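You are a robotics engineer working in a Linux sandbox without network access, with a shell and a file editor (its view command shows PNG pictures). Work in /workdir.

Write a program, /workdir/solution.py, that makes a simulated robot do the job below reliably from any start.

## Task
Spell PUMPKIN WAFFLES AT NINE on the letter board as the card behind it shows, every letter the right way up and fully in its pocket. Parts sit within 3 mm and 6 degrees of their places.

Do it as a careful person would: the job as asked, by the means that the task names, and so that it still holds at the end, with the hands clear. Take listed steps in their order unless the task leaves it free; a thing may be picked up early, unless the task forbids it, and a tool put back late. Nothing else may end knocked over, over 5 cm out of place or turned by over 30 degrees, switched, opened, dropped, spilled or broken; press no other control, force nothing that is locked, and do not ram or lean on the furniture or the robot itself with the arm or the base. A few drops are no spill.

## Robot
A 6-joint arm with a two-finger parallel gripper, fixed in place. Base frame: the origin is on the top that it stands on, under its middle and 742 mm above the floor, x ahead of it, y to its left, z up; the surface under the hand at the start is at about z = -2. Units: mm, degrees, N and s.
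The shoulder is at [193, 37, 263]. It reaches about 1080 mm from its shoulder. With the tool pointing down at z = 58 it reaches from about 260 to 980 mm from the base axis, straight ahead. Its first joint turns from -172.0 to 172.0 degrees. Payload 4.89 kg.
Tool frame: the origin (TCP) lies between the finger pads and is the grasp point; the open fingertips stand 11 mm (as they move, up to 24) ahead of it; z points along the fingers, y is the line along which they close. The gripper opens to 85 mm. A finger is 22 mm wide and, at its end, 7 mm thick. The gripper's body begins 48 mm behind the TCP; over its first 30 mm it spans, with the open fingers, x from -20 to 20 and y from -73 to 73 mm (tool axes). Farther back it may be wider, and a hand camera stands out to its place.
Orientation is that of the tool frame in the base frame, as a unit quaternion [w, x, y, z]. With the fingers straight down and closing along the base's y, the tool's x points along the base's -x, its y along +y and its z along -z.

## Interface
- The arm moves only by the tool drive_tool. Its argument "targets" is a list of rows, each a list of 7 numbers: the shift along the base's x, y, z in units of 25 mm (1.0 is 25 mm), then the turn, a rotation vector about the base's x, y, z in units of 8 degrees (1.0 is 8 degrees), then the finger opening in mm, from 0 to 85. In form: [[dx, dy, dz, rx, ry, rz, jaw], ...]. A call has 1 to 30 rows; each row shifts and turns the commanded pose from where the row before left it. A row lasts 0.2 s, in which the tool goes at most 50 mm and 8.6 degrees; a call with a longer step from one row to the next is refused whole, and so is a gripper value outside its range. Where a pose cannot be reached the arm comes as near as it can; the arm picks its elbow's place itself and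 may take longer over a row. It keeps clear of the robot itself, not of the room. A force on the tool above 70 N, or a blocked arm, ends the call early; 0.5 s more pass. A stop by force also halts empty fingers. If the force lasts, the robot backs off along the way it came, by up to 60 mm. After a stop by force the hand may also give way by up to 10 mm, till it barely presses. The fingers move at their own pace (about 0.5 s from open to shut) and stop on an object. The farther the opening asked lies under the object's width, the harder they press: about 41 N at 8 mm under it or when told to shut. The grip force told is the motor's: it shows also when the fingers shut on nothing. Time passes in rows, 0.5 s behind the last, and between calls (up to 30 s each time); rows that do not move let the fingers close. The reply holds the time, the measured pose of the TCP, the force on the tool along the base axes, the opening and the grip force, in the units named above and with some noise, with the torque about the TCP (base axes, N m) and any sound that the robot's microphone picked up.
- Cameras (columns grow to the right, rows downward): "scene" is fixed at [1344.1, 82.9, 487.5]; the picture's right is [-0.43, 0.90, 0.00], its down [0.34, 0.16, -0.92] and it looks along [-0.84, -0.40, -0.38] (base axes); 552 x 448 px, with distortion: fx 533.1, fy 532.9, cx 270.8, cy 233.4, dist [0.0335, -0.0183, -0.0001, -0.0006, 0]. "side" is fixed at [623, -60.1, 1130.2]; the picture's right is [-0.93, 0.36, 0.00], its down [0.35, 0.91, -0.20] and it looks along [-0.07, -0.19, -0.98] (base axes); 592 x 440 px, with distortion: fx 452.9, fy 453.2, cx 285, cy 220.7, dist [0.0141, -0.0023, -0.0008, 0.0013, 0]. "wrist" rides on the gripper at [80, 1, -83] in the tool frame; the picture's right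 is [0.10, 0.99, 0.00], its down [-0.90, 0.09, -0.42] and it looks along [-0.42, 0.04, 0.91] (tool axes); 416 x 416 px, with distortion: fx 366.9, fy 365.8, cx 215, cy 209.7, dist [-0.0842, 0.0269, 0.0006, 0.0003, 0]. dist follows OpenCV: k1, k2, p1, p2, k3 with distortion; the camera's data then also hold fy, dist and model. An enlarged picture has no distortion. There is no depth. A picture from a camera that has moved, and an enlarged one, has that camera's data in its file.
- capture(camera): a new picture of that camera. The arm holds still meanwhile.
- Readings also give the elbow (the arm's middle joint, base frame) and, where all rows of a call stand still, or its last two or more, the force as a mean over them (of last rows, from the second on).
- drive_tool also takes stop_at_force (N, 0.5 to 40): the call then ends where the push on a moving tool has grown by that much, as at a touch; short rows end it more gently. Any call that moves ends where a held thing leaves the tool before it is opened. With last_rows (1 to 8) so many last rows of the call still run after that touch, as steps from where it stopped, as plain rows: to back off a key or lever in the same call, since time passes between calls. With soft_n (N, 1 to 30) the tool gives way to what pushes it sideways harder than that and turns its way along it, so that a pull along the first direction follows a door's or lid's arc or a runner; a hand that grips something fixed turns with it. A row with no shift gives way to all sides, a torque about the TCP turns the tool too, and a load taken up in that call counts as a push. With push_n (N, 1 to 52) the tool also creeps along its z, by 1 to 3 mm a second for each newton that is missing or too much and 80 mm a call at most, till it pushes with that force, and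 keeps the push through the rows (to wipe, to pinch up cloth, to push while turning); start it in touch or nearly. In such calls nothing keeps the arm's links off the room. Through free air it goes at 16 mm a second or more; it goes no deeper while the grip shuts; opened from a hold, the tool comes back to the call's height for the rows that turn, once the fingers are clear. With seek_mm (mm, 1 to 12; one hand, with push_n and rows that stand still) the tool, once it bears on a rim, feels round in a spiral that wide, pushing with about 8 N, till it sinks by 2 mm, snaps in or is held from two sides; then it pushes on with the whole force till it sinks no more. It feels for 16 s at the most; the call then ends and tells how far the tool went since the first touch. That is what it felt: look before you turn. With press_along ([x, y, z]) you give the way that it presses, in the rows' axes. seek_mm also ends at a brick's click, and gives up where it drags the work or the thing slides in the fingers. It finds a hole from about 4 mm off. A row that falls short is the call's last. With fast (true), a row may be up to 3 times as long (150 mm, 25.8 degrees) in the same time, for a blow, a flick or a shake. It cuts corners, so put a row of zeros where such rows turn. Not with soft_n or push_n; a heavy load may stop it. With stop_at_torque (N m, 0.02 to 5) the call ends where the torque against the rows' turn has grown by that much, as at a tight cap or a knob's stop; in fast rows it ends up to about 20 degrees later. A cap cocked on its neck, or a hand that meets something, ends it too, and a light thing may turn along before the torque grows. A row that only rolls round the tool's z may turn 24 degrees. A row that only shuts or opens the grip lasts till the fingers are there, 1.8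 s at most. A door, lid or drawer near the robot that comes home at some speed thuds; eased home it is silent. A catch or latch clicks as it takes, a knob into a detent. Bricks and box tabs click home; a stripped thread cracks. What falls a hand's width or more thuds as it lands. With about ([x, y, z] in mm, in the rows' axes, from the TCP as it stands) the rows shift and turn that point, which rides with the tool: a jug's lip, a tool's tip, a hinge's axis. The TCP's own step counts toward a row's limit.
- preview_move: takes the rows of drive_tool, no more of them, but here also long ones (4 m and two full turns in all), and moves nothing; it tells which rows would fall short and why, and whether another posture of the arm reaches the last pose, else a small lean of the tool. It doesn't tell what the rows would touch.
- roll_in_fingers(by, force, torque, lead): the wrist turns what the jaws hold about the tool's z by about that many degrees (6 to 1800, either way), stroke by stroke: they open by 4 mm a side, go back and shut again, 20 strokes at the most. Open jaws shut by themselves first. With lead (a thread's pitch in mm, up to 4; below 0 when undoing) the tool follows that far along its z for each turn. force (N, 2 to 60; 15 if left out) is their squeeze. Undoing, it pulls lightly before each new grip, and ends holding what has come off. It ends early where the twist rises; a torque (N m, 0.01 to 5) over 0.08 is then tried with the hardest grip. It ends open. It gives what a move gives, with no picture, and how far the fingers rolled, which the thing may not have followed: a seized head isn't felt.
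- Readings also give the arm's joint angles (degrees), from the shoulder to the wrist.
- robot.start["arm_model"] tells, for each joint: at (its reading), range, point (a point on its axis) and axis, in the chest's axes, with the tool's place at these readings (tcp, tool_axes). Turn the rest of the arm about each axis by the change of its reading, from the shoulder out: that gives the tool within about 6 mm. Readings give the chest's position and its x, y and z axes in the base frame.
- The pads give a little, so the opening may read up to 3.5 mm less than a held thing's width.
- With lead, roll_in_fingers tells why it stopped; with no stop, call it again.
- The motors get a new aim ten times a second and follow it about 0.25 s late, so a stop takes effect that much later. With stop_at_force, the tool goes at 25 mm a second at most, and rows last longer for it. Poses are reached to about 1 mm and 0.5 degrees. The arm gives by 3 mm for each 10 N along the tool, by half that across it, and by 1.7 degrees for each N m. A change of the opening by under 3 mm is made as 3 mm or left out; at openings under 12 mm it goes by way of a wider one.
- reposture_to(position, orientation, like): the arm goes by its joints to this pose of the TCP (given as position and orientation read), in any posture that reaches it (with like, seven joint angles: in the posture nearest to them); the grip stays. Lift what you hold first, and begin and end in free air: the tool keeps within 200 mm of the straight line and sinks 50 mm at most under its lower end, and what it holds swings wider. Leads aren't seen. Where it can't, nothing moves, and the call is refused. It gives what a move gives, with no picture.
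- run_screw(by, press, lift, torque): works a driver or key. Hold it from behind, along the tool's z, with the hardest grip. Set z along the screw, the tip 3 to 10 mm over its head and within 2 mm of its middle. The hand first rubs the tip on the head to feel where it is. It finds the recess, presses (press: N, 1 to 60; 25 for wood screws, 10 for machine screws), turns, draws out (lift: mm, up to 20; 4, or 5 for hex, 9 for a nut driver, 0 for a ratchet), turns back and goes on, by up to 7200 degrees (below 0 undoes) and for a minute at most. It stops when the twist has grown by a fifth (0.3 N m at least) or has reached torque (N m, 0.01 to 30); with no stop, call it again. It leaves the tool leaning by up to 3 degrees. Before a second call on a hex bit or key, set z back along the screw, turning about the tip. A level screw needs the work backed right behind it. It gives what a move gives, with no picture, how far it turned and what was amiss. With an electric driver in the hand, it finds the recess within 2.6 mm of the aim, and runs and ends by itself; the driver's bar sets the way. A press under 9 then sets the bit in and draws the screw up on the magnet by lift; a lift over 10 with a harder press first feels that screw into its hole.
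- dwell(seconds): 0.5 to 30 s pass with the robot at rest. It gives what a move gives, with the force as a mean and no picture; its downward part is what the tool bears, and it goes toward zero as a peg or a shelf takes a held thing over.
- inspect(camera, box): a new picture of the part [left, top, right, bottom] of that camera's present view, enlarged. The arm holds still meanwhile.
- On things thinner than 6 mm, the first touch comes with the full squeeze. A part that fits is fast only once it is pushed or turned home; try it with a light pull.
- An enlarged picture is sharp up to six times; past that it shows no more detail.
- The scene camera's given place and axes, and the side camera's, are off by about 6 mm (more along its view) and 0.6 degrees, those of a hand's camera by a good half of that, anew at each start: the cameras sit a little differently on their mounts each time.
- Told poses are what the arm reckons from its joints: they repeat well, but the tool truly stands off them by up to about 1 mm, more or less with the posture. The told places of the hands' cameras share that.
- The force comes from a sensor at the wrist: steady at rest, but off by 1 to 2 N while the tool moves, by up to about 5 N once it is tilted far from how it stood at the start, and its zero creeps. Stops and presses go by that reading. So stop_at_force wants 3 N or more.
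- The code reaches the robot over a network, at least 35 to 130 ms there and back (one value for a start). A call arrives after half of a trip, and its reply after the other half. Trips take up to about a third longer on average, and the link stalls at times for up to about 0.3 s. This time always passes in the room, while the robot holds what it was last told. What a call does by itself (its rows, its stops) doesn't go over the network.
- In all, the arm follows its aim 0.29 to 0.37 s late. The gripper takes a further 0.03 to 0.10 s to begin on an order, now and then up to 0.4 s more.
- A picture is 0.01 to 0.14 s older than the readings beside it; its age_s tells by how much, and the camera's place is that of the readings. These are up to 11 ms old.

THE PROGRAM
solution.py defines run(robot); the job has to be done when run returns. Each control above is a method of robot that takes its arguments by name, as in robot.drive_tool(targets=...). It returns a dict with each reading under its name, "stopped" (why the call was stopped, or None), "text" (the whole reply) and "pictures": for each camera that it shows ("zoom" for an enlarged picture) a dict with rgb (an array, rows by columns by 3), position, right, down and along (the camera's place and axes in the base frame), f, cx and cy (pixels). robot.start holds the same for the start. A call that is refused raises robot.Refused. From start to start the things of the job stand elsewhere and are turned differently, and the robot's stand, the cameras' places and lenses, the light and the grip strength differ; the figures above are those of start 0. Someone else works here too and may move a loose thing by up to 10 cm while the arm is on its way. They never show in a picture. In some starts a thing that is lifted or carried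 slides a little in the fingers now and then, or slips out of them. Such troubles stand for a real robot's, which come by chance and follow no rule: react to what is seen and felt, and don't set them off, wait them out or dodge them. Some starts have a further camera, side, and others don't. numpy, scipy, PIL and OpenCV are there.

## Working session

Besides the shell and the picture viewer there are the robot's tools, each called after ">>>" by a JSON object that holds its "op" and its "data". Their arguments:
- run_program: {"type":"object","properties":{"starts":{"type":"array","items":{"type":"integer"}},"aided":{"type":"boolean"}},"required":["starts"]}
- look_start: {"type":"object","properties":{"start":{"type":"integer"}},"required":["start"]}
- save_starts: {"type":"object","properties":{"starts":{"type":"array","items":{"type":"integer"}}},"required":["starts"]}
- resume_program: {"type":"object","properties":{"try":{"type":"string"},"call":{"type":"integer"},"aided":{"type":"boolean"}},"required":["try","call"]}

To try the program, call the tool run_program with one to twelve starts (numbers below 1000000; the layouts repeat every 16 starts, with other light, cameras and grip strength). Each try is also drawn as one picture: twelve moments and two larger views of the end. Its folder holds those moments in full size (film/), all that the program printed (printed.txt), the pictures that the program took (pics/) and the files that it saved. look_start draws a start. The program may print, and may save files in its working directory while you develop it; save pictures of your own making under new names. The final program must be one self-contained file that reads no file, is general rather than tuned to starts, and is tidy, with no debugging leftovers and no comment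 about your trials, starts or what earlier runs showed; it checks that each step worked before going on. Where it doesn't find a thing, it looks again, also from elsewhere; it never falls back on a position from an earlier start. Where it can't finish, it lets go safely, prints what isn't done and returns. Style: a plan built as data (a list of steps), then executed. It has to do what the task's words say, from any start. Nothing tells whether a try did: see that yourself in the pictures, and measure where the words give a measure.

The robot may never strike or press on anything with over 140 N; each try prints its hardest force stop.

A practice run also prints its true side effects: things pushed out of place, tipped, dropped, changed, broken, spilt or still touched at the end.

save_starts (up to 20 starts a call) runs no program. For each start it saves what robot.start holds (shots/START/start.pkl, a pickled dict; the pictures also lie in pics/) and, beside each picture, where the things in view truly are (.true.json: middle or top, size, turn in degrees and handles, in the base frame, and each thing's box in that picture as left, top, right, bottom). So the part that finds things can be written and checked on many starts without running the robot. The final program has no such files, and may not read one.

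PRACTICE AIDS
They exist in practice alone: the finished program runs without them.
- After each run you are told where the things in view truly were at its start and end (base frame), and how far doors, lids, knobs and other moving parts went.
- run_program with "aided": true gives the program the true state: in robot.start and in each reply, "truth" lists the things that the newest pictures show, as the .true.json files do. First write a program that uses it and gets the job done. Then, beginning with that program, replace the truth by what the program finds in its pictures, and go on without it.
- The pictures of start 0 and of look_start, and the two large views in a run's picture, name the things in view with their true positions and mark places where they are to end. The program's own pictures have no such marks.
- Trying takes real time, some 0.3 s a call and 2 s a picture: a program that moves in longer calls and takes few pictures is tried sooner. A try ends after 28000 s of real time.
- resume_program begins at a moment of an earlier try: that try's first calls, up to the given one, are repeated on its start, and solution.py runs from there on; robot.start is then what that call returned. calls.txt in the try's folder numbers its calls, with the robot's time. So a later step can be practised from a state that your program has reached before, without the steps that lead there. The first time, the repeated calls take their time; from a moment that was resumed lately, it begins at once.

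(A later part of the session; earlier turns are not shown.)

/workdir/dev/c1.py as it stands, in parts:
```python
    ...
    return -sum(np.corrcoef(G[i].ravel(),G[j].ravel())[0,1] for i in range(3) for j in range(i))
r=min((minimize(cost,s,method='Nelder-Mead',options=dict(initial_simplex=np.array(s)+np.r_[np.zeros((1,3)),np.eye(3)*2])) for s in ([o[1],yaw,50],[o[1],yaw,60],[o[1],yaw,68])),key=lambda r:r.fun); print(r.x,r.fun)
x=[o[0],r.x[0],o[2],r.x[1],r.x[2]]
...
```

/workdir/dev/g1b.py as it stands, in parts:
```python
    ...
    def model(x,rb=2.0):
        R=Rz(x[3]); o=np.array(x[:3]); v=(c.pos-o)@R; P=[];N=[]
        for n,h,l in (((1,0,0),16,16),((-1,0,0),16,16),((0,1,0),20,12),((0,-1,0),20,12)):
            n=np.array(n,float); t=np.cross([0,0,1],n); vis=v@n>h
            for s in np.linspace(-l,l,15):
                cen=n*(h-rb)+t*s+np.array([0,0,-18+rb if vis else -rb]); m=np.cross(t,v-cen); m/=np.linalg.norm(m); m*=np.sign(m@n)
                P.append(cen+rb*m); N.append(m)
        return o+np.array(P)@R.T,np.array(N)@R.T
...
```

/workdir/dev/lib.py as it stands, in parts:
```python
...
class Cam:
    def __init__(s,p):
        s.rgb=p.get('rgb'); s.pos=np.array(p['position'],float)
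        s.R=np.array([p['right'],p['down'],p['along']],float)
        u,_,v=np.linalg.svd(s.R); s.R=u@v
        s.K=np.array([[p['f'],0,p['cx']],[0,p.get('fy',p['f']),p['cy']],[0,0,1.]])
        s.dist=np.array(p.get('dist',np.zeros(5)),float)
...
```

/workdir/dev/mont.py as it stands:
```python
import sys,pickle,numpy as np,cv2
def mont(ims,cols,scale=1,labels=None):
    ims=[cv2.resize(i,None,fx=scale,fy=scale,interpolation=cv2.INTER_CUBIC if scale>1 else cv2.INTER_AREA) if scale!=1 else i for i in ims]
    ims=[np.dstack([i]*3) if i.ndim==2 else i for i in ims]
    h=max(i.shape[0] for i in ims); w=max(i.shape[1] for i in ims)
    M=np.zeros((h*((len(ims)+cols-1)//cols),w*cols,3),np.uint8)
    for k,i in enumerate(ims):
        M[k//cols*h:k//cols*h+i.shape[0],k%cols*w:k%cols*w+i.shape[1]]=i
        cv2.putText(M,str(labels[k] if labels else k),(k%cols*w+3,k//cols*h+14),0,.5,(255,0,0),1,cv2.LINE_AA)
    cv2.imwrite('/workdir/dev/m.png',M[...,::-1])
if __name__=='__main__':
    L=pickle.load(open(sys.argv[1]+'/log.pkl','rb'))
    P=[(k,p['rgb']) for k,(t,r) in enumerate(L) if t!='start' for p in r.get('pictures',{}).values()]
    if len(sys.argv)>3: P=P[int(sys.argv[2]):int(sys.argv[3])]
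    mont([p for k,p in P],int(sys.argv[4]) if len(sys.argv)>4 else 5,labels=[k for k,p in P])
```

View /workdir/dev/m.png

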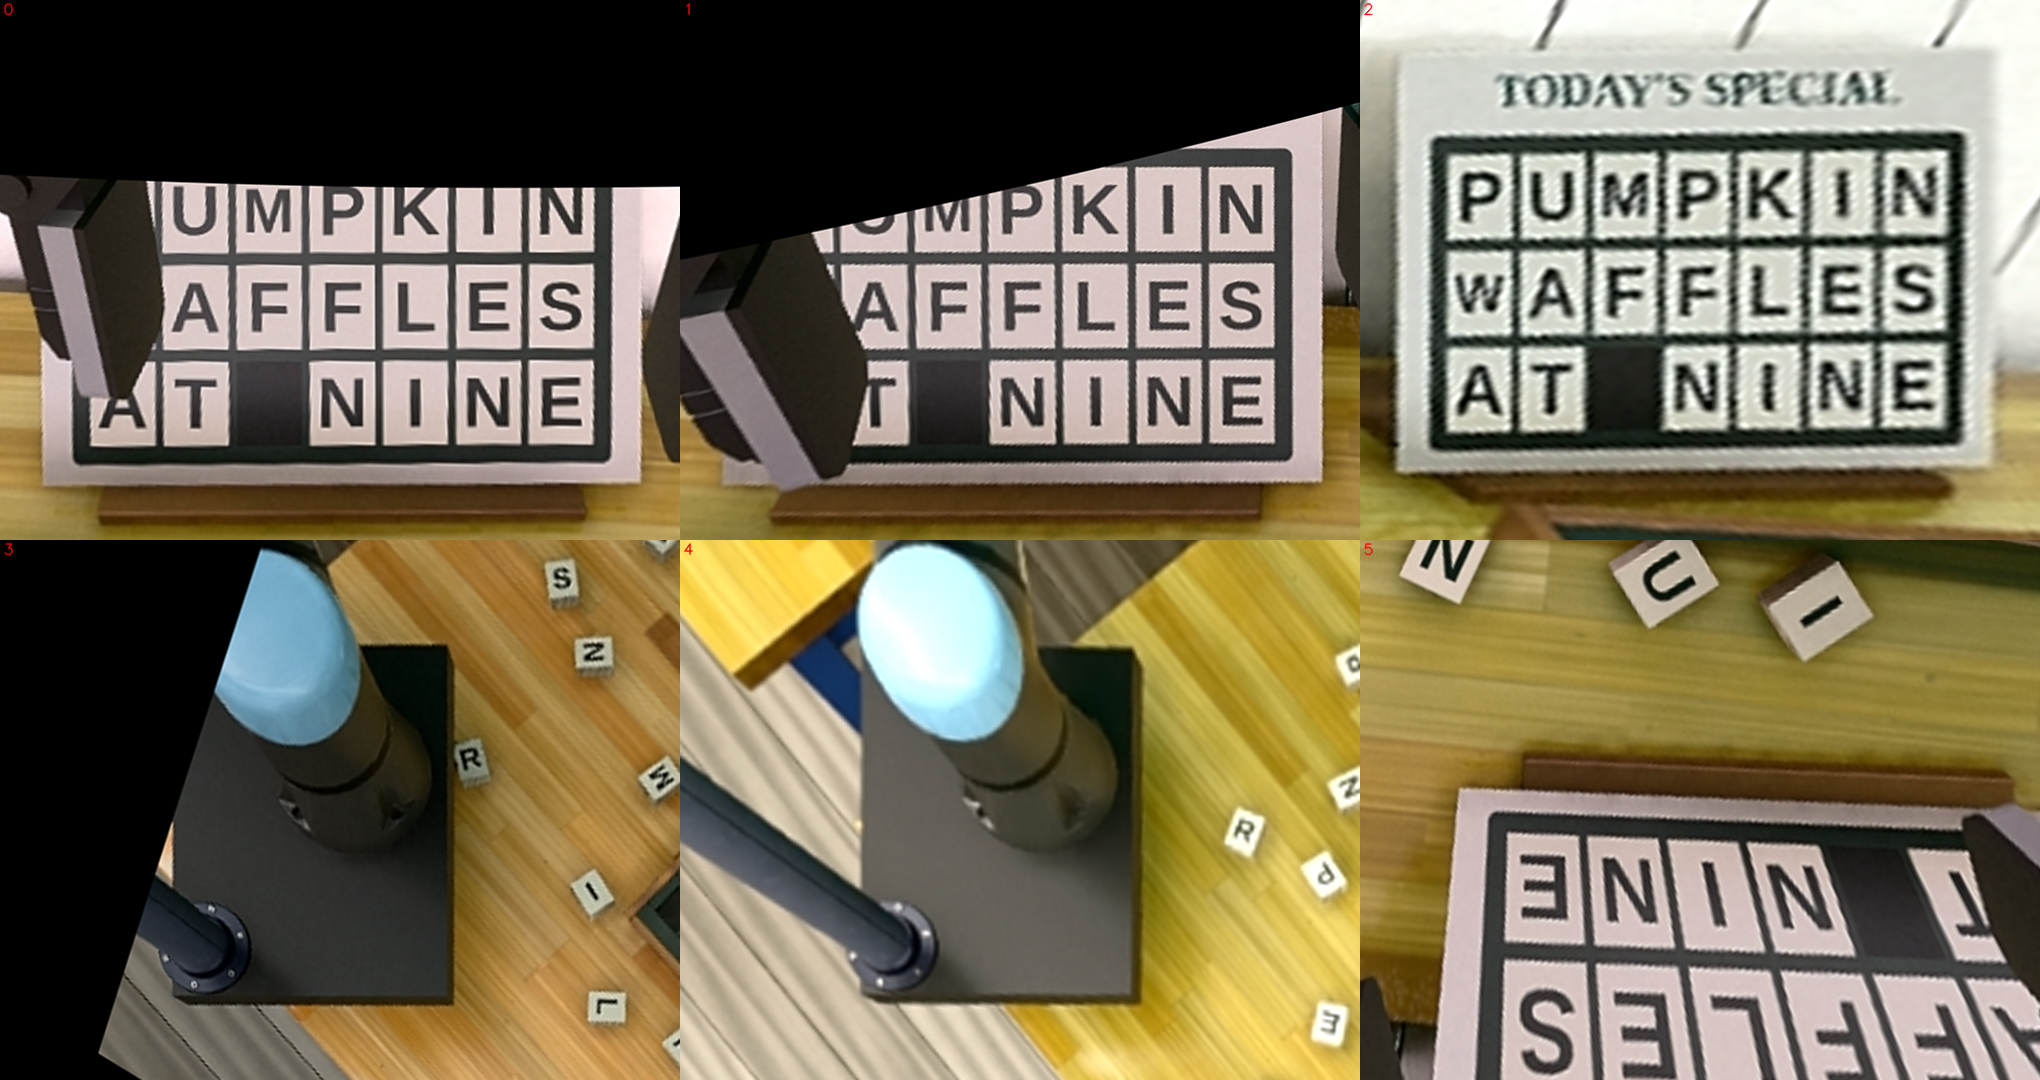

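```bash
cd /workdir; sed -i 's/rb=1.0/rb=1.8/' dev/g1.py; python3 dev/g1.py >/dev/null; cat > dev/g2.py <<'EOF'
import sys; sys.path.insert(0,'dev')
from lib import *; from mont import mont
G=pickle.load(open('dev/glyphs.pkl','rb'))
pick={'F':[0,7],'N':[1,3],'S':[2],'U':[4],'I':[5,8],'L':[6],'A':[9,11],'E':[10],'R':[12],'P':[14,17],'K':[15],'M':[16],'T':[18],'W':[19],'O':[20]}
out={};ims=[]
for nm in sorted(pick):
    acc=[]
    for k in pick[nm]:
        g=G[k][3].astype(np.float32).mean(2); c=g[100:-100,80:-80]; lo,hi=np.percentile(c,[3,70]); g=(hi-g)/(hi-lo)
        g[:150]=0;g[-150:]=0;g[:,:90]=0;g[:,-90:]=0
        ys,xs=np.nonzero(g>.5)
        if nm=='R' and xs.mean()>360: g=g[::-1,::-1]
        if nm in 'O' and (ys.min()+ys.max())/2>440: g=g[::-1,::-1]
        acc.append(g)
    g=cv2.GaussianBlur(np.mean(acc,0),(0,0),1)
    cs,_=cv2.findContours((g>.5).astype(np.uint8),cv2.RETR_CCOMP,cv2.CHAIN_APPROX_NONE)
    loops=[]
    for c in cs:
        if len(c)<80: continue
        c=c[:,0]; c=np.roll(c,-np.argmax(np.abs(c-c.mean(0)).sum(1)),0)
        curved=nm in 'SUOPR'
        ap=cv2.approxPolyDP(c[:,None],3.6 if curved else 9,True)[:,0]
        idx=sorted(int(np.flatnonzero((c==p).all(1))[0]) for p in ap)
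        # drop tiny edges (blurred corners)
        while True:
            ln=[(idx[(i+1)%len(idx)]-idx[i])%len(c) for i in range(len(idx))]; i=int(np.argmin(ln))
            if ln[i]>(14 if curved else 18): break
            m=(idx[i]+ln[i]//2)%len(c); j=(i+1)%len(idx); idx=sorted([v for q,v in enumerate(idx) if q not in (i,j)]+[m])
        lines=[]
        for i in range(len(idx)):
            n=(idx[(i+1)%len(idx)]-idx[i])%len(c); t=min(8,n//4) if not curved else min(3,n//6); P=c[(idx[i]+np.arange(t,n-t+1))%len(c)].astype(float)
            m=P.mean(0); d=np.linalg.svd(P-m)[2][0]; d*=np.sign(d@(P[-1]-P[0])); nrm=np.array([-d[1],d[0]])
            s=1 if g[int(round(m[1]+6*nrm[1])),int(round(m[0]+6*nrm[0]))]<.5 else -1
            lines.append((nrm,nrm@m+s*.5))
        V=[]
        for i in range(len(idx)):
            A=np.array([lines[i-1][0],lines[i][0],[.03,0],[0,.03]]); b=np.r_[lines[i-1][1],lines[i][1],.03*c[idx[i]]]
            V.append(np.linalg.lstsq(A,b,rcond=None)[0])
        V=np.array(V); V=np.c_[V[:,0]*.05-18,22-V[:,1]*.05]; loops.append(V)
    area=lambda V:.5*np.sum(V[:,0]*np.roll(V[:,1],-1)-V[:,1]*np.roll(V[:,0],-1))
    loops.sort(key=lambda V:-abs(area(V))); loops=[V if (area(V)>0)==(i==0) else V[::-1] for i,V in enumerate(loops)]
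    out[nm]=' / '.join(' '.join(f'{round(x*10)},{round(y*10)}' for x,y in V) for V in loops)
    im=np.dstack([np.clip(255-g*150,0,255).astype(np.uint8)]*3)
    for V in loops: cv2.polylines(im,[np.round(np.c_[(np.round(V[:,0],1)+18)/.05,(22-np.round(V[:,1],1))/.05]).astype(np.int32)],True,(255,0,0),2)
    ims.append(im[150:-150,80:-80])
import textwrap
txt='GLYPHS = {\n'
for k,v in out.items():
    ls=textwrap.wrap(v,86); txt+=f'    "{k}": '+'\n         '.join('"'+l+(' "' if i<len(ls)-1 else '"') for i,l in enumerate(ls))+',\n'
txt+='}\n'; open('dev/glyphs.txt','w').write(txt); print(txt)
L=pickle.load(open('runs/006_start0/log.pkl','rb'))
ims+=[cv2.resize(L[k][1]['pictures']['zoom']['rgb'][170:400,x:x+222],(560,580),interpolation=cv2.INTER_CUBIC) for k,x in ((2,165),(4,195),(6,165))]
ims[-3:]=[(255*(i/255.)**.5).astype(np.uint8) for i in ims[-3:]]
mont(ims,6,.55)
EOF
python3 dev/g2.py
```

```text
GLYPHS = {
    "A": "-105,-106 -61,-106 -42,-49 40,-49 59,-106 103,-106 25,108 -27,108 / -32,-17 -1,75 "
         "30,-17",
    "E": "90,-105 90,-71 -40,-71 -40,-15 74,-15 74,19 -40,19 -40,74 84,75 84,109 -84,109 "
         "-84,-106",
    "F": "-75,-105 -30,-105 -30,-26 80,-26 80,8 -30,8 -30,75 83,75 83,109 -75,109",
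    "I": "21,108 -24,109 -24,-106 21,-106",
    "K": "108,-106 9,18 101,109 49,109 -48,11 -48,109 -92,109 -92,-105 -48,-105 -48,-27 -21,-7 "
         "56,-106",
    "L": "86,-106 86,-71 -29,-71 -29,109 -74,109 -74,-106",
    "M": "99,98 44,98 0,-45 -45,98 -99,98 -99,-96 -64,-96 -64,58 -15,-96 14,-96 63,58 63,-96 "
         "99,-96",
    "N": "90,109 50,109 52,-55 -42,109 -93,109 -93,-105 -53,-105 -54,57 38,-105 90,-105",
    "O": "69,88 51,98 30,106 -6,109 -34,105 -55,97 -72,86 -87,71 -101,43 -105,17 -105,-14 "
         "-97,-48 -86,-67 -70,-85 -42,-100 -14,-105 10,-105 30,-102 49,-95 67,-85 81,-70 91,-55 "
         "99,-34 103,-10 103,19 95,52 83,73 / -47,57 -28,70 -2,75 20,72 34,64 45,54 55,37 60,13 "
         "60,-7 55,-32 43,-55 22,-69 -7,-72 -27,-67 -44,-55 -57,-34 -62,-9 -62,13 -59,34",
    "P": "-84,-105 -40,-105 -40,-29 21,-29 42,-26 64,-16 78,-3 86,10 91,29 91,55 84,76 69,94 "
         "47,104 23,109 -84,109 / 17,75 34,69 43,60 47,49 47,32 41,18 32,10 17,5 -40,5 -40,75",
    "R": "104,-105 46,-17 74,-4 89,18 93,35 94,53 90,70 81,86 63,100 34,109 -94,109 -94,-105 "
         "-50,-105 -49,-24 4,-24 54,-105 / -49,10 -49,75 21,75 36,69 46,59 49,47 47,29 39,18 "
         "30,13 15,10",
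    "S": "-69,-89 -51,-98 -27,-105 14,-106 50,-98 68,-88 79,-76 86,-60 88,-38 85,-21 78,-8 66,3 "
         "46,13 -24,30 -37,39 -41,48 -41,60 -35,70 -22,76 -4,79 15,77 26,72 35,64 41,52 83,58 "
         "74,81 58,98 28,108 -17,109 -53,101 -74,84 -82,66 -84,46 -80,30 -73,16 -61,6 -42,-4 "
         "27,-20 41,-30 46,-41 45,-53 40,-63 28,-69 12,-73 -13,-73 -31,-68 -44,-58 -52,-42 "
         "-94,-49 -85,-71",
    "T": "91,109 -93,109 -93,74 -23,74 -23,-106 21,-106 21,74 91,74",
    "U": "91,109 47,109 47,-24 45,-38 40,-50 30,-62 19,-68 4,-71 -13,-71 -29,-66 -40,-56 -48,-42 "
         "-50,-24 -50,109 -94,109 -94,-41 -84,-69 -67,-89 -38,-102 -10,-106 14,-105 45,-97 "
         "63,-87 75,-75 86,-55 91,-30",
    "W": "-118,86 -75,-84 -33,-83 -2,49 28,-83 70,-83 114,86 79,86 49,-49 18,86 -22,86 -52,-50 "
         "-83,86",
}
```

View /workdir/dev/m.png

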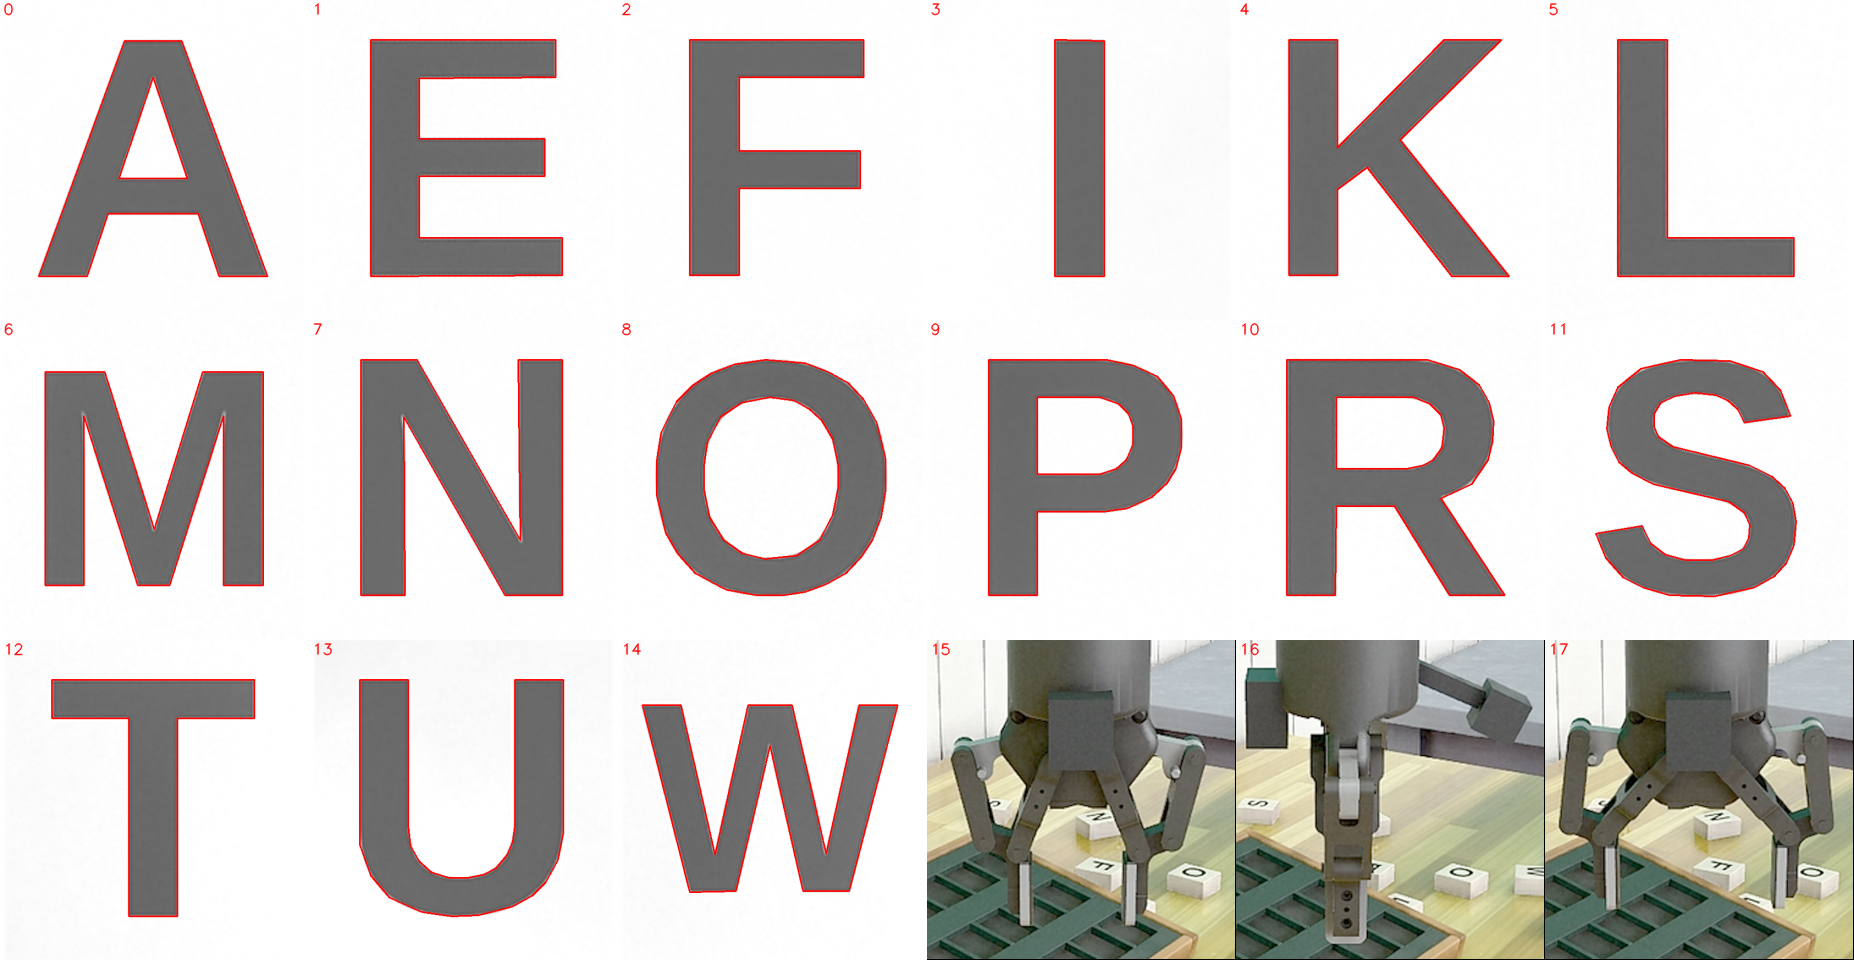

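```bash
mkdir -p /workdir/src; cd /workdir/src; cat > p1_head.py <<'EOF'
"""Spell PUMPKIN WAFFLES AT NINE on the letter board.

The board, the card, the wall and the tiles are found by fitting their shapes to pictures.
Each tile is pinched by its upper and lower edge, measured in the fingers, lined up with its
pocket and lowered until it bears on the pocket's floor. A tile that can't be taken that way
is first set down on a free spot, face up. Units: mm, degrees, N. Poses are 4 x 4 matrices.
"""
from collections import Counter, namedtuple
from dataclasses import dataclass
from itertools import product

import cv2
import numpy as np
from numpy.linalg import inv, norm
from scipy.optimize import minimize
from scipy.spatial import Delaunay
from scipy.spatial.transform import Rotation

# ------------------------------------------------------------------ the things of the job

TEXT = ("PUMPKIN", "WAFFLES", "AT NINE")

# A tile's frame: origin in its middle, y up the letter, z out of the lettered face.
TILE = np.array([16.0, 20.0, 9.0])      # half sizes
TILE_BEVEL = 1.8

# The board's frame: origin in the middle of its top, y up the slope, z out of the top.
PITCH = np.array([38.0, 67.0])
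POCKET = np.array([16.65, 20.6])        # half sizes
POCKET_DEPTH = 7.0
PANEL = np.array([141.5, 104.5])        # half sizes inside the wooden frame
BOARD = np.array([151.5, 114.5])        # half sizes outside it
BOARD_SLOPE = 12.0
BOARD_HEIGHT = 50.5                     # of its origin over the table

# The card's frame: origin in the middle of its grid of letters, z out of its front.
CARD_PITCH = np.array([36.6, 48.4])
CARD_SLOPE = 61.5
CARD_HEIGHT = 91.0

# Outlines of the printed letters in tenths of a mm, with the ink on the left hand.
EOF
cat ../dev/glyphs.txt >> p1_head.py; cat >> p1_head.py <<'EOF'
TWO_WAY = "INO"     # letters that read the same upside down

Slot = namedtuple("Slot", "letter row column")
SLOTS = [Slot(letter, row, column)
         for row, line in enumerate(TEXT) for column, letter in enumerate(line)]


class Setback(Exception):
    """A step did not work out."""


# ------------------------------------------------------------------ geometry

def frame(position=(0, 0, 0), axes=np.eye(3)):
    """A pose, or a stack of poses, from positions and axes (as columns)."""
    position, axes = np.asarray(position, float), np.asarray(axes, float)
    pose = np.zeros(np.broadcast_shapes(position.shape[:-1], axes.shape[:-2]) + (4, 4))
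    pose[..., :3, :3], pose[..., :3, 3], pose[..., 3, 3] = axes, position, 1
    return pose


def shift(x=0.0, y=0.0, z=0.0):
    return frame(np.stack(np.broadcast_arrays(x, y, z), -1))


def turn(x=0.0, y=0.0, z=0.0):
    vector = np.stack(np.broadcast_arrays(x, y, z), -1).astype(float)
    return frame(axes=Rotation.from_rotvec(vector, degrees=True).as_matrix())


def nudge(change):
    return shift(*change[:3]) @ turn(*change[3:])


def offset(origin, pose):
    """The shift and the rotation vector that lead from one pose to another, in its axes."""
    step = inv(origin) @ pose
    return np.r_[step[:3, 3], Rotation.from_matrix(step[:3, :3]).as_rotvec(degrees=True)]


def apply(pose, points):
    points = np.asarray(points, float)
    return points @ np.swapaxes(pose[..., :3, :3], -1, -2) + pose[..., None, :3, 3]


def place(pose):
    return pose[..., :3, 3]


def heading(pose):
    return np.degrees(np.arctan2(pose[1, 0], pose[0, 0]))


def upright(pose, height):
    """The level frame under a pose."""
    return shift(pose[0, 3], pose[1, 3], height) @ turn(z=heading(pose))


def unit(vectors):
    return vectors / np.maximum(norm(vectors, axis=-1, keepdims=True), 1e-9)


def grid(*axes):
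    return np.stack(np.meshgrid(*axes, indexing="ij"), -1).reshape(-1, len(axes)).astype(float)


def box(pose, low, high):
    """A box between two corners given in a frame, as (pose of its middle, half sizes)."""
    low, high = np.array(low, float), np.array(high, float)
    return pose @ shift(*(low + high) / 2), np.abs(high - low) / 2


def distance(solid, points):
    """How far points lie outside a box; negative inside."""
    pose, half = solid
    beyond = np.abs((points - place(pose)) @ pose[:3, :3]) - half
    return norm(np.maximum(beyond, 0), axis=-1) + np.minimum(beyond.max(-1), 0)


def hidden(solids, eye, points):
    """Which points have one of the boxes between them and the eye."""
    covered = np.zeros(points.shape[:-1], bool)
    for pose, half in solids:
        start = (eye - place(pose)) @ pose[:3, :3]
        ray = (points - eye) @ pose[:3, :3] + 1e-9
        first, second = (-half - start) / ray, (half - start) / ray
        enter, leave = np.minimum(first, second).max(-1), np.maximum(first, second).min(-1)
        covered |= (enter < leave) & (enter < 1) & (leave > 0)
    return covered


def seat(slot):
    """The pose of a tile that sits in a slot's pocket, in the board's frame."""
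    return shift(*PITCH * (slot.column - 3, 1 - slot.row), TILE[2] - POCKET_DEPTH)


EOF
cat > p2_vision.py <<'EOF'
# ------------------------------------------------------------------ pictures

class View:
    """A picture with its camera; `blinds` are the boxes of the hand that stand in the way."""

    def __init__(self, picture, mount=np.eye(4), blinds=()):
        axes = np.column_stack([picture[name] for name in ("right", "down", "along")])
        self.told = frame(picture["position"], Rotation.from_matrix(axes).as_matrix())
        self.pose = self.told @ mount
        self.blinds = list(blinds)
        self.focal = np.array([picture["f"], picture.get("fy", picture["f"])], float)
        self.centre = np.array([picture["cx"], picture["cy"]], float)
        self.dist = np.array(picture.get("dist", np.zeros(5)), float)
        self.rgb = np.asarray(picture["rgb"], np.float32)
        self.grey = self.rgb.mean(2)
        self.blue = np.ascontiguousarray(self.rgb[..., 2])
        self.size = np.array(self.grey.shape[::-1])

    @property
    def eye(self):
        return place(self.pose)

    def project(self, points, pose=None):
        pose = self.pose if pose is None else pose
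        local = (points - place(pose)) @ pose[:3, :3]
        depth = np.maximum(local[..., 2], 1e-3)
        x, y = local[..., 0] / depth, local[..., 1] / depth
        k1, k2, p1, p2, k3 = self.dist
        r = np.minimum(x * x + y * y, 1.2)
        radial = 1 + r * (k1 + r * (k2 + r * k3))
        a, b = np.clip(x, -1, 1), np.clip(y, -1, 1)
        bent = np.stack([x * radial + 2 * p1 * a * b + p2 * (r + 2 * a * a),
                         y * radial + 2 * p2 * a * b + p1 * (r + 2 * b * b)], -1)
        return bent * self.focal + self.centre

    def onto(self, pixels, plane):
        """Where the rays through pixels meet the xy plane of a frame."""
        matrix = np.array([[self.focal[0], 0, self.centre[0]],
                           [0, self.focal[1], self.centre[1]], [0, 0, 1]])
        flat = cv2.undistortPoints(np.asarray(pixels, float).reshape(-1, 1, 2), matrix, self.dist)
        rays = np.c_[flat[:, 0], np.ones(len(flat))] @ self.pose[:3, :3].T
        normal = plane[:3, 2]
        reach = (place(plane) - self.eye) @ normal / np.minimum(rays @ normal, -1e-6)
        return self.eye + rays * reach[:, None]

    def inside(self, pixels, margin=2):
        return ((pixels >= margin) & (pixels <= self.size - 1 - margin)).all(-1)

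    def shows(self, points, solids=()):
        return (self.inside(self.project(points))
                & ~hidden([*self.blinds, *solids], self.eye, points))

    def grain(self, point):
        """The size of a pixel at a point, in mm."""
        return norm(point - self.eye, axis=-1) / self.focal[0]


def sample(image, pixels, method=cv2.INTER_LINEAR):
    table = np.clip(pixels, -5, 5000).astype(np.float32).reshape(-1, pixels.shape[-2], 2)
    values = cv2.remap(image, table, None, method, borderMode=cv2.BORDER_REPLICATE)
    return values.reshape(pixels.shape[:-1] + image.shape[2:])


def blur(image, sigma):
    return cv2.GaussianBlur(image, (0, 0), max(float(sigma), 0.1))


def likeness(values, shades, weights=None):
    """The weighted correlation of sampled values with expected shades, along the last axis."""
    weights = np.ones(values.shape, np.float32) if weights is None else weights.astype(np.float32)
    total = weights.sum(-1, keepdims=True) + 1e-6
    a = values - (values * weights).sum(-1, keepdims=True) / total
    b = shades - (shades * weights).sum(-1, keepdims=True) / total
    spread = (a * a * weights).sum(-1) * (b * b * weights).sum(-1)
    return (a * b * weights).sum(-1) / np.sqrt(spread + 1e-6)


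# ------------------------------------------------------------------ fitting outlines

# Points on edges, each with its tangent; seen from the front, the darker side is to the left.
Outline = namedtuple("Outline", "points tangents")
Traces = namedtuple("Traces", "points pixels normals tried")


def outline(loops, spacing, z=0.0, trim=0.0):
    points, tangents = [], []
    for loop in loops:
        for start, end in zip(loop, np.roll(loop, -1, 0)):
            length = norm(end - start)
            count = max(1, round((length - 2 * trim) / spacing))
            for along in trim + (np.arange(count) + 0.5) / count * (length - 2 * trim):
                points.append([*start + (end - start) * along / length, z])
                tangents.append([*(end - start) / length, 0])
    return Outline(np.array(points), np.array(tangents))


def joined(*outlines):
    return Outline(*(np.vstack(parts) for parts in zip(*outlines)))


def moved(pose, edges):
    return Outline(apply(pose, edges.points), edges.tangents @ pose[:3, :3].T)


def rectangle(half):
    return np.array([[-1, -1], [1, -1], [1, 1], [-1, 1]]) * half


def silhouette(pose, eye):
    """The outer edge of a tile as seen from the eye, in the tile's frame."""
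    eye = apply(inv(pose), [eye])[0]
    points, tangents = [], []
    for axis, first, second in product(range(3), (-1, 1), (-1, 1)):
        a, b = (axis + 1) % 3, (axis + 2) % 3
        if (first * eye[a] > TILE[a]) == (second * eye[b] > TILE[b]):
            continue
        core, tangent = np.zeros(3), np.eye(3)[axis]
        core[a], core[b] = first * (TILE[a] - TILE_BEVEL), second * (TILE[b] - TILE_BEVEL)
        outward = unit(np.cross(eye - core, tangent))
        side = np.sign(outward[a] * first + outward[b] * second)
        for along in np.arange(3 - TILE[axis], TILE[axis] - 2.9, 2.0):
            points.append(core + side * outward * TILE_BEVEL + tangent * along)
            tangents.append(side * tangent)
    return Outline(np.array(points), np.array(tangents))


def trace(view, image, pose, edges, reach, solids=()):
    """Look for each edge point in the image, up to `reach` mm across its edge."""
    points, tangents = moved(pose, edges)
    shown = view.shows(points, solids)
    if shown.sum() < 8:
        return Traces(np.zeros((0, 3)), np.zeros((0, 2)), np.zeros((0, 2)), 0)
    points, tangents = points[shown], tangents[shown]
    pixels = view.project(points)
    along = unit(view.project(points + 0.1 * tangents) - pixels)
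    normals = np.c_[-along[:, 1], along[:, 0]]
    span = np.maximum(reach / view.grain(points), 1.6)
    steps = np.linspace(-1, 1, 21) * span[:, None]
    ahead, behind = (sample(image, pixels[:, None] + (steps + d)[..., None] * normals[:, None],
                            cv2.INTER_CUBIC) for d in (0.8, -0.8))
    rise = ahead - behind
    rows, peak = np.arange(len(points)), np.clip(rise.argmax(1), 1, 19)
    before, best, after = (rise[rows, peak + k] for k in (-1, 0, 1))
    found = (best >= np.maximum(before, after)) & (best > 2.5 + 0.04 * ahead[rows, peak])
    finer = 0.5 * (before - after) / np.minimum(before - 2 * best + after, -1e-6)
    pixels = pixels + (steps[rows, peak] + finer * span / 10)[:, None] * normals
    return Traces(edges.points[shown][found], pixels[found], normals[found], int(shown.sum()))


def misses(view, pose, traces, camera=None):
    """How many pixels each traced edge lies off the model."""
    pixels = view.project(apply(pose, traces.points), camera)
    return ((pixels - traces.pixels) * traces.normals).sum(1)


def solve(residuals, spreads, scale):
    """Robust least squares, with a prior of the given spreads about zero."""
    spreads = np.asarray(spreads, float)
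    change = np.zeros(len(spreads))
    errors = residuals(change)
    slopes = np.column_stack([(residuals(step) - errors) / 0.01
                              for step in 0.01 * np.eye(len(spreads))])
    for width in scale * np.array([3, 2, 1.4, 1, 1]):
        weighted = slopes.T / (1 + (errors / width) ** 2)
        change -= np.linalg.solve(weighted @ slopes + np.diag(spreads ** -2),
                                  weighted @ errors + change * spreads ** -2)
        errors = residuals(change)
    return change


Fit = namedtuple("Fit", "pose support error traces")


def fit(view, image, pose, edges_at, spreads, reaches, solids=()):
    """Draw a model onto the edges in a picture. `support` is the share of them that agree."""
    for reach in reaches:
        traces = trace(view, image, pose, edges_at(pose), reach, solids)
        if len(traces.points) < 8:
            return Fit(pose, 0.0, np.inf, traces)
        scale = max(0.3, 0.2 * reach / view.grain(place(pose)))
        pose = pose @ nudge(solve(lambda d: misses(view, pose @ nudge(d), traces), spreads, scale))
    errors = np.abs(misses(view, pose, traces))
    return Fit(pose, (errors < 0.8).sum() / traces.tried, np.minimum(errors, 0.8).mean(), traces)


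# ------------------------------------------------------------------ reading tiles

def paint(image, loops, origin, scale, shade):
    """Fill outlines, given in mm about a pixel, into an image whose rows run along y."""
    corners = [np.round((loop * scale + origin) * 16).astype(np.int32) for loop in loops]
    cv2.fillPoly(image, corners, shade, shift=4)


class Glyph:
    """A letter's outline, and its shades at the points of FACE."""

    def __init__(self, text):
        self.loops = [np.array([pair.split(",") for pair in loop.split()], float) / 10
                      for loop in text.split("/")]
        self.edges = outline(self.loops, 1.3, TILE[2])
        ink = np.zeros((441, 441), np.float32)
        paint(ink, self.loops, 220, 10, 1.0)
        self.middle = (np.argwhere(ink).mean(0)[::-1] - 220) / 10
        self.soft, self.sharp = (-sample(blur(ink, sigma), FACE[:, :2] * 10 + 220)
                                 for sigma in (11, 6))


FACE = grid(np.linspace(-13.5, 13.5, 23), np.linspace(-16.5, 16.5, 27), [TILE[2]])
FONT = {letter: Glyph(text) for letter, text in GLYPHS.items()}
ANGLES = np.arange(0, 360, 6.0)
PROBES = np.array([apply(turn(z=ANGLES), FACE - [*glyph.middle, 0])[..., :2]
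                   for glyph in FONT.values()], np.float32)
LEVEL = (20, 20, 0.02, 0.02, 0.02, 20)      # spreads for a tile that lies flat on a known plane
FREE = (20, 20, 20, 20, 20, 20)


@dataclass(eq=False)
class Tile:
    letter: str         # empty while its lettered face has not been seen
    pose: np.ndarray
    grain: float        # of the picture it was measured in
    score: float = 0.0

    @property
    def solid(self):
        return self.pose, TILE


def fit_tile(view, letter, pose, spreads, reaches=(2.0, 1.2, 0.7)):
    def edges_at(at):
        return joined(FONT[letter].edges, silhouette(at, view.eye))

    result = fit(view, view.blue, pose, edges_at, spreads, reaches)
    points = apply(result.pose, FACE)
    image = blur(view.grey, 0.45 / view.grain(place(pose)))
    shown = view.shows(points)
    score = likeness(sample(image, view.project(points)), FONT[letter].sharp, shown)
    return Tile(letter, result.pose, view.grain(place(pose)), score * (shown.mean() > 0.75)), result


def read(view, plane, spreads):
    """Read the letter whose ink is centred on the origin of a frame, in its xy plane."""
    patch = apply(plane, grid(np.arange(-32, 32.0), np.arange(-32, 32.0), [0]))
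    image = blur(view.grey, 0.8 / view.grain(place(plane)))
    patch = np.ascontiguousarray(sample(image, view.project(patch)).reshape(64, 64).T)
    scores = likeness(sample(patch, PROBES + 32),
                      np.array([glyph.soft for glyph in FONT.values()])[:, None])
    readings = []
    for index in np.argsort(-scores.max(1))[:3]:
        letter, best = list(FONT)[index], scores[index].argmax()
        for step in (best, (best + len(ANGLES) // 2) % len(ANGLES)):
            if scores[index, step] > max(0.55, scores.max() - 0.12):
                pose = plane @ turn(z=ANGLES[step]) @ shift(*-FONT[letter].middle, -TILE[2])
                readings.append(fit_tile(view, letter, pose, spreads)[0])
    best = max(readings, key=lambda tile: tile.score, default=None)
    return best if best and best.score > 0.86 else None


def ink_blots(view, nearest):
    """The pixels of each dark patch that lies within something bright."""
    size = 2 * int(6 * view.focal[0] / nearest) + 1
    grey = blur(view.grey, 0.5)
    paper = cv2.morphologyEx(grey, cv2.MORPH_CLOSE, np.ones((size, size), np.uint8))
    for level in (0.55, 0.78):
        ink = (grey < level * paper) & (paper > 45)
        count, labels, stats, _ = cv2.connectedComponentsWithStats(ink.astype(np.uint8), None, 4)
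        for label in range(1, count):
            left, top, width, height, area = stats[label]
            if area >= 20 and max(width, height) < 3.2 * size:
                rows, columns = np.nonzero(labels[top:top + height, left:left + width] == label)
                yield np.c_[columns + left, rows + top]


def read_blot(view, pixels, plane, spreads):
    """Read a blot as a letter that lies in the given plane, if it has the size of one."""
    points = view.onto(pixels, plane)
    middle = points.mean(0)
    if not 7.5 < norm(points - middle, axis=1).max() < 21 or view.grain(middle) > 1.9:
        return None
    return read(view, frame(middle, plane[:3, :3]), spreads)


# ------------------------------------------------------------------ finding board, card and wall

Pattern = namedtuple("Pattern", "image slope height")
PATTERN_ORIGIN = np.array([190, 160])


def board_pattern():
    image = np.ones(2 * PATTERN_ORIGIN[::-1], np.float32)
    paint(image, [rectangle(PANEL)], PATTERN_ORIGIN, 1, 0.0)
    return Pattern(image, BOARD_SLOPE, BOARD_HEIGHT), (BOARD + 20, BOARD + 20)


def card_pattern():
    image = np.ones(2 * PATTERN_ORIGIN[::-1], np.float32)
    paint(image, [rectangle((134.5, 78))], PATTERN_ORIGIN, 1, 0.0)
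    for slot in SLOTS:
        if slot.letter in FONT:
            middle = PATTERN_ORIGIN + CARD_PITCH * (slot.column - 3, 1 - slot.row)
            paint(image, [rectangle((16, 20.5))], middle, 1, 1.0)
            paint(image, FONT[slot.letter].loops, middle, 1.05, 0.0)
    return Pattern(image, CARD_SLOPE, CARD_HEIGHT), ((148, 86), (148, 95))


def locate(view, model, level, spots, solids=()):
    """The pose at which a flat pattern best matches the picture, and its likeness.

    `spots` holds the rows (x, y, heading) to begin from.
    """
    pattern, (low, high) = model
    image = np.log(view.rgb[..., 0] + 20)
    grain = view.grain(np.r_[spots[:, :2].mean(0), level])

    def pose_at(spot):
        x, y, angle = np.moveaxis(spot, -1, 0)
        return shift(x, y, level + pattern.height) @ turn(z=angle) @ turn(x=pattern.slope)

    def scorer(sigma, count):
        points = np.random.default_rng(0).uniform(np.negative(low), high, (count, 2))
        shades = sample(blur(pattern.image, sigma), points + PATTERN_ORIGIN)
        soft = blur(image, 0.8 * sigma / grain)

        def score(spot):
            world = apply(pose_at(spot), np.c_[points, np.zeros(count)])
            pixels = view.project(world)
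            shown = view.inside(pixels) & ~hidden([*view.blinds, *solids], view.eye, world)
            share = np.minimum(shown.mean(-1) / 0.6, 1)
            return likeness(sample(soft, pixels), shades, shown) * share
        return score

    rough, fine = scorer(8, 260), scorer(3, 1500)
    scores = np.concatenate([rough(part) for part in np.array_split(spots, len(spots) // 2000 + 1)])
    starts = []
    for spot in spots[np.argsort(-scores)[:400]]:
        if len(starts) < 5 and all(norm((spot - other) * (1, 1, 2)) > 30 for other in starts):
            starts.append(spot)
    results = []
    for spot in starts:
        for score, step in ((rough, 6), (fine, 3)):
            simplex = spot + step * np.vstack([np.zeros(3), np.eye(3)])
            result = minimize(lambda s: -score(s), spot, method="Nelder-Mead",
                              options=dict(initial_simplex=simplex, xatol=0.3, fatol=1e-3))
            spot = result.x
        results.append((pose_at(spot), -result.fun))
    return max(results, key=lambda result: result[1])


def locate_wall(views, level, card, solids):
    """The table's back edge, where wood meets the pale wall, as a frame with y into the wall."""
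    along = np.arange(-640, 641, 16.0)
    across = np.arange(40, 261, 2.0)
    points = grid(across, along, [0])[:, [1, 0, 2]].reshape(len(across), len(along), 3)
    woods = [blur((view.rgb[..., 0] - view.blue) / (view.rgb[..., 0] + view.blue + 10), 1)
             for view in views]
    best = (-np.inf, None)
    for angle in np.arange(-22, 22.1, 0.5):
        base = upright(card, level) @ turn(z=angle)
        world = apply(base, points.reshape(-1, 3)).reshape(points.shape)
        drops, counts = 0, 0
        for view, wood in zip(views, woods):
            values, shown = sample(wood, view.project(world)), view.shows(world, solids)
            shown = shown[:-8] & shown[8:]
            drops = drops + (np.clip(values[:-8] - values[8:], -0.1, 0.2) * shown).sum(1)
            counts = counts + shown.sum(1)
        scores = np.convolve(drops / (counts + 10), np.ones(5) / 5, "same")
        if scores.max() > best[0]:
            best = scores.max(), base @ shift(y=across[scores.argmax() + 4])
    return best[1], best[0]


EOF
cd ..; cat > dev/t1.py <<'EOF'
import sys,pickle,time,json; sys.path.insert(0,'dev')
exec(open('src/p1_head.py').read()+open('src/p2_vision.py').read())
from mont import mont
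np.set_printoptions(suppress=True,precision=1,linewidth=200)
ims=[]; out={}
for i in list(range(32))+[1000,1001,50003,777777]:
    s=pickle.load(open(f'shots/{i}/start.pkl','rb')); tr=json.load(open(f'shots/{i}/pics/000_scene.true.json'))['things']
    lev=tr[0]['foot_top_z'][0]; line=f'{i}'
    for cam in ('scene','side'):
        if cam not in s['pictures']: continue
        v=View(s['pictures'][cam]); t=time.time()
        b,sb=locate(v,board_pattern(),-5,grid(np.arange(250,900,25),np.arange(-700,500,25),np.arange(0,360,15)))
        line+=f' | {cam} {place(b)[:2]} {heading(b):.0f} {sb:.2f} {time.time()-t:.1f}s'
        if cam=='side' and i<32:
            sp=[]
            for a in range(0,360,6):
                for u,w in grid(np.arange(-160,161,10),np.arange(220,400,10)):
                    if abs((a-heading(b)+90)%180-90)<50: sp.append([*apply(shift(*place(b))@turn(z=a),[[u,w,0]])[0,:2],a])
            c,sc=locate(v,card_pattern(),lev,np.array(sp))
            w,sw=locate_wall([v],lev,c,[box(c,(-155,-110,-60),(155,125,0))])
            P=apply(inv(w),[t['centre'] for t in tr]); bb=offset(w,upright(b,lev)); cc=offset(w,upright(c,lev))
            line+=f' card {sc:.2f} wall {sw:.2f} card@{cc[[1,5]]} board@{bb[[0,1,5]]} tiles x {P[:,0].min():.0f}..{P[:,0].max():.0f} y {P[:,1].min():.0f}..{P[:,1].max():.0f}'
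            if sc>.5 and sw>.08 and (i%16 not in out or sc>out[i%16][-1]): out[i%16]=(b,c,w,lev,sc)
            im=s['pictures'][cam]['rgb'].copy()
            for T,h in ((b,BOARD),(c,(134,78)),(w,(600,0))): cv2.polylines(im,[v.project(apply(T,np.c_[rectangle(h),np.zeros(4)])).round().astype(np.int32)],True,(255,0,0),1)
            ims.append(im)
    print(line)
pickle.dump(out,open('dev/layouts.pkl','wb')); print(sorted(out))
mont(ims[:16],4,.7)
EOF
python3 dev/t1.py
```

```text
0 | scene [ 481.6 -386.2] 171 0.94 0.7s | side [ 496.1 -372.3] 170 0.94 0.6s card 0.91 wall 0.13 card@[-94.    4.5] board@[ -67.  -394.4   -3.2] tiles x -362..312 y -671..-155
1 | scene [ 536.7 -104.6] -47 0.93 0.7s | side [ 550.7 -112.2] -47 0.90 0.6s card 0.91 wall 0.13 card@[-96.    1.5] board@[  58.  -394.7   -1.3] tiles x -367..476 y -623..-153
2 | scene [ 542.9 -104.4] -41 0.91 0.7s | side [ 544.6 -120.6] -39 0.81 0.7s card 0.84 wall 0.16 card@[-174.    13.5] board@[ -39.9 -404.6    0.4] tiles x -530..435 y -520..-151
3 | scene [ 617.7 -256.8] -171 0.90 0.7s | side [ 587.  -274.9] -173 0.88 0.6s card 0.90 wall 0.17 card@[-108.    -0.5] board@[  36.5 -409.6    0.7] tiles x -444..536 y -725..-158
4 | scene [ 379.9 -426.9] -76 0.94 0.7s | side [ 398.7 -424.8] -77 0.92 0.7s card 0.94 wall 0.16 card@[-116.    7.] board@[  -7.8 -395.1    6.4] tiles x -445..517 y -651..-196
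5 | scene [ 520.1 -115.1] -38 0.93 0.7s | side [ 530.9 -124.8] -38 0.88 0.7s card 0.71 wall 0.10 card@[-116.    -0.5] board@[ -49.7 -416.6    5.7] tiles x -516..282 y -658..-127
6 | scene [ 612.  -110.9] 7 0.94 0.7s | side [ 627.2 -120.9] 9 0.97 0.7s card 0.92 wall 0.12 card@[-110.    5.] board@[  62.5 -411.4   51.9] tiles x -364..474 y -691..-180
7 | scene [ 559.  -170.9] -41 0.91 0.7s | side [ 553.9 -200.8] -41 0.90 0.7s card 0.90 wall 0.11 card@[-122.    1.] board@[  -2.1 -392.4    6.3] tiles x -502..412 y -705..-98
8 | scene [ 578.1 -209.8] -31 0.92 0.7s | side [ 578.4 -212.5] -30 0.92 0.7s card 0.96 wall 0.17 card@[-92.    0.5] board@[  -2.4 -391.    17. ] tiles x -466..440 y -650..-212
9 | scene [ 529.2 -299.1] -48 0.89 0.7s | side [ 518.5 -267.1] -46 0.88 0.7s card 0.92 wall 0.14 card@[-118.    9.] board@[  24.2 -405.     0.5] tiles x -448..513 y -688..-196
10 | scene [515.  -60.6] -47 0.94 0.7s | side [503.9 -51.2] -47 0.94 0.7s card 0.94 wall 0.17 card@[-94.   -0.5] board@[  22.5 -396.1    0.4] tiles x -373..577 y -673..-107
11 | scene [ 564.7 -171.2] -56 0.91 0.8s | side [ 571.8 -211.2] -57 0.92 0.7s card 0.91 wall 0.16 card@[-108.    3.] board@[  32.4 -399.    -6. ] tiles x -394..481 y -681..-84
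12 | scene [ 549.5 -230.8] -83 0.93 0.8s | side [ 548.5 -249. ] -83 0.96 0.8s card 0.96 wall 0.09 card@[-98.   1.] board@[  -9.1 -397.2  -32.6] tiles x -445..457 y -642..-207
13 | scene [ 533. -100.] -42 0.92 0.8s | side [544.3 -62.3] -41 0.89 0.8s card 0.92 wall 0.16 card@[-154.    1.] board@[  31.2 -411.7   -0.4] tiles x -351..528 y -705..-235
14 | scene [ 555.5 -215.8] -45 0.93 0.8s | side [ 539.2 -204.9] -45 0.84 0.8s card 0.90 wall 0.14 card@[-116.    -3.5] board@[ -96.  -408.5    1. ] tiles x -583..398 y -631..-128
15 | scene [ 523.4 -164.6] -49 0.91 0.8s | side [ 505.2 -143.6] -48 0.96 0.8s card 0.96 wall 0.17 card@[-94.    0.5] board@[  -7.1 -401.    -0.3] tiles x -474..442 y -698..-124
16 | scene [ 509.5 -372.3] 172 0.94 0.8s | side [ 495.9 -364.1] 170 0.94 0.8s card 0.92 wall 0.16 card@[-94.   4.] board@[ -67.7 -391.8   -3.4] tiles x -365..311 y -661..-143
17 | scene [ 537.8 -104.2] -46 0.93 0.8s | side [ 553.1 -106.1] -46 0.76 0.8s card 0.94 wall 0.16 card@[-94.    1.5] board@[  55.3 -389.7   -1.3] tiles x -366..475 y -626..-157
18 | scene [534.8 -94. ] -40 0.88 0.8s | side [743.  470.3] -39 0.69 0.8s card 0.30 wall 0.08 card@[-236.    15.5] board@[ 251.3 -470.8 -177.4] tiles x -470..498 y -165..203
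19 | scene [ 591.1 -274.1] -173 0.95 0.8s | side [ 600.2 -276.5] -173 0.94 0.7s card 0.90 wall 0.17 card@[-96.   -0.5] board@[  36.3 -399.6    0.9] tiles x -431..549 y -718..-151
20 | scene [ 418.6 -390. ] -77 0.95 0.7s | side [ 401.5 -424.5] -77 0.94 0.7s card 0.91 wall 0.16 card@[-116.     7.5] board@[  -5.  -393.5    6.9] tiles x -442..520 y -652..-196
21 | scene [ 519.8 -129.7] -37 0.93 0.7s | side [ 520.  -125.3] -37 0.92 0.7s card 0.90 wall 0.13 card@[-108.   -2.] board@[ -57.5 -404.     4.5] tiles x -512..291 y -639..-118
22 | scene [ 639.6 -157. ] 7 0.87 0.7s | side [ 626.2 -130.9] 9 0.96 0.7s card 0.92 wall 0.15 card@[-106.    5.] board@[  62.1 -405.5   51.9] tiles x -371..467 y -676..-166
23 | scene [ 557.8 -210.5] -42 0.90 0.7s | side [ 557.6 -196.7] -41 0.86 0.7s card 0.87 wall 0.16 card@[-124.    1.] board@[  -2.7 -396.5    6.1] tiles x -502..412 y -715..-107
24 | scene [ 566.8 -195.6] -31 0.95 0.7s | side [ 582.6 -205.4] 150 0.85 0.7s card 0.91 wall 0.14 card@[-98.  -0.] board@[ -10.2 -395.3 -164.2] tiles x -472..434 y -660..-228
25 | scene [ 510.2 -243.2] -47 0.93 0.7s | side [ 516.8 -275.9] -47 0.94 0.7s card 0.93 wall 0.15 card@[-116.    9.] board@[  23.7 -402.1   -0.1] tiles x -453..507 y -678..-186
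26 | scene [509.4 -53.3] -47 0.94 0.7s | side [509.3 -49.3] -47 0.93 0.7s card 0.93 wall 0.14 card@[-98.   -0.5] board@[  22.4 -399.5    0.4] tiles x -376..575 y -680..-113
27 | scene [ 590.2 -234.4] -58 0.91 0.7s | side [ 573.5 -208.3] -56 0.96 0.7s card 0.91 wall 0.13 card@[-112.    3.] board@[  33.9 -403.4   -5.6] tiles x -390..483 y -688..-93
28 | scene [ 546.8 -255.6] -83 0.94 0.7s | side [ 547.6 -256.4] -82 0.95 0.7s card 0.93 wall 0.17 card@[-100.     1.5] board@[  -8.4 -402.9  -32.2] tiles x -450..454 y -642..-207
29 | scene [545.3 -66.4] -42 0.93 0.7s | side [546.3 -71.5] -42 0.94 0.7s card 0.92 wall 0.15 card@[-154.    1.] board@[  30.6 -408.7   -0.6] tiles x -360..521 y -696..-228
30 | scene [ 534.2 -196.5] -45 0.95 0.7s | side [ 541.  -201.6] -44 0.89 0.7s card 0.93 wall 0.17 card@[-110.   -4.] board@[ -97.8 -400.8    0.9] tiles x -582..398 y -629..-120
31 | scene [ 505.3 -151.1] -48 0.94 0.7s | side [ 512.8 -137.4] -48 0.92 0.7s card 0.92 wall 0.10 card@[-98.   1.] board@[  -4.8 -406.8    0.2] tiles x -472..445 y -711..-142
1000 | scene [ 582.1 -238.6] -32 0.89 0.8s | side [ 584.  -201.5] -30 0.91 0.8s
1001 | scene [ 506.6 -292.7] -48 0.89 0.8s | side [698.6 398.4] -50 0.73 0.8s
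50003 | scene [ 585.8 -285.6] -173 0.95 0.7s | side [ 593.  -282.2] -173 0.92 0.7s
777777 | scene [ 557.3 -118.4] -48 0.93 0.7s | side [ 550.5 -114. ] -46 0.87 0.8s
[0, 1, 2, 3, 4, 5, 6, 7, 8, 9, 10, 11, 12, 13, 14, 15]
```

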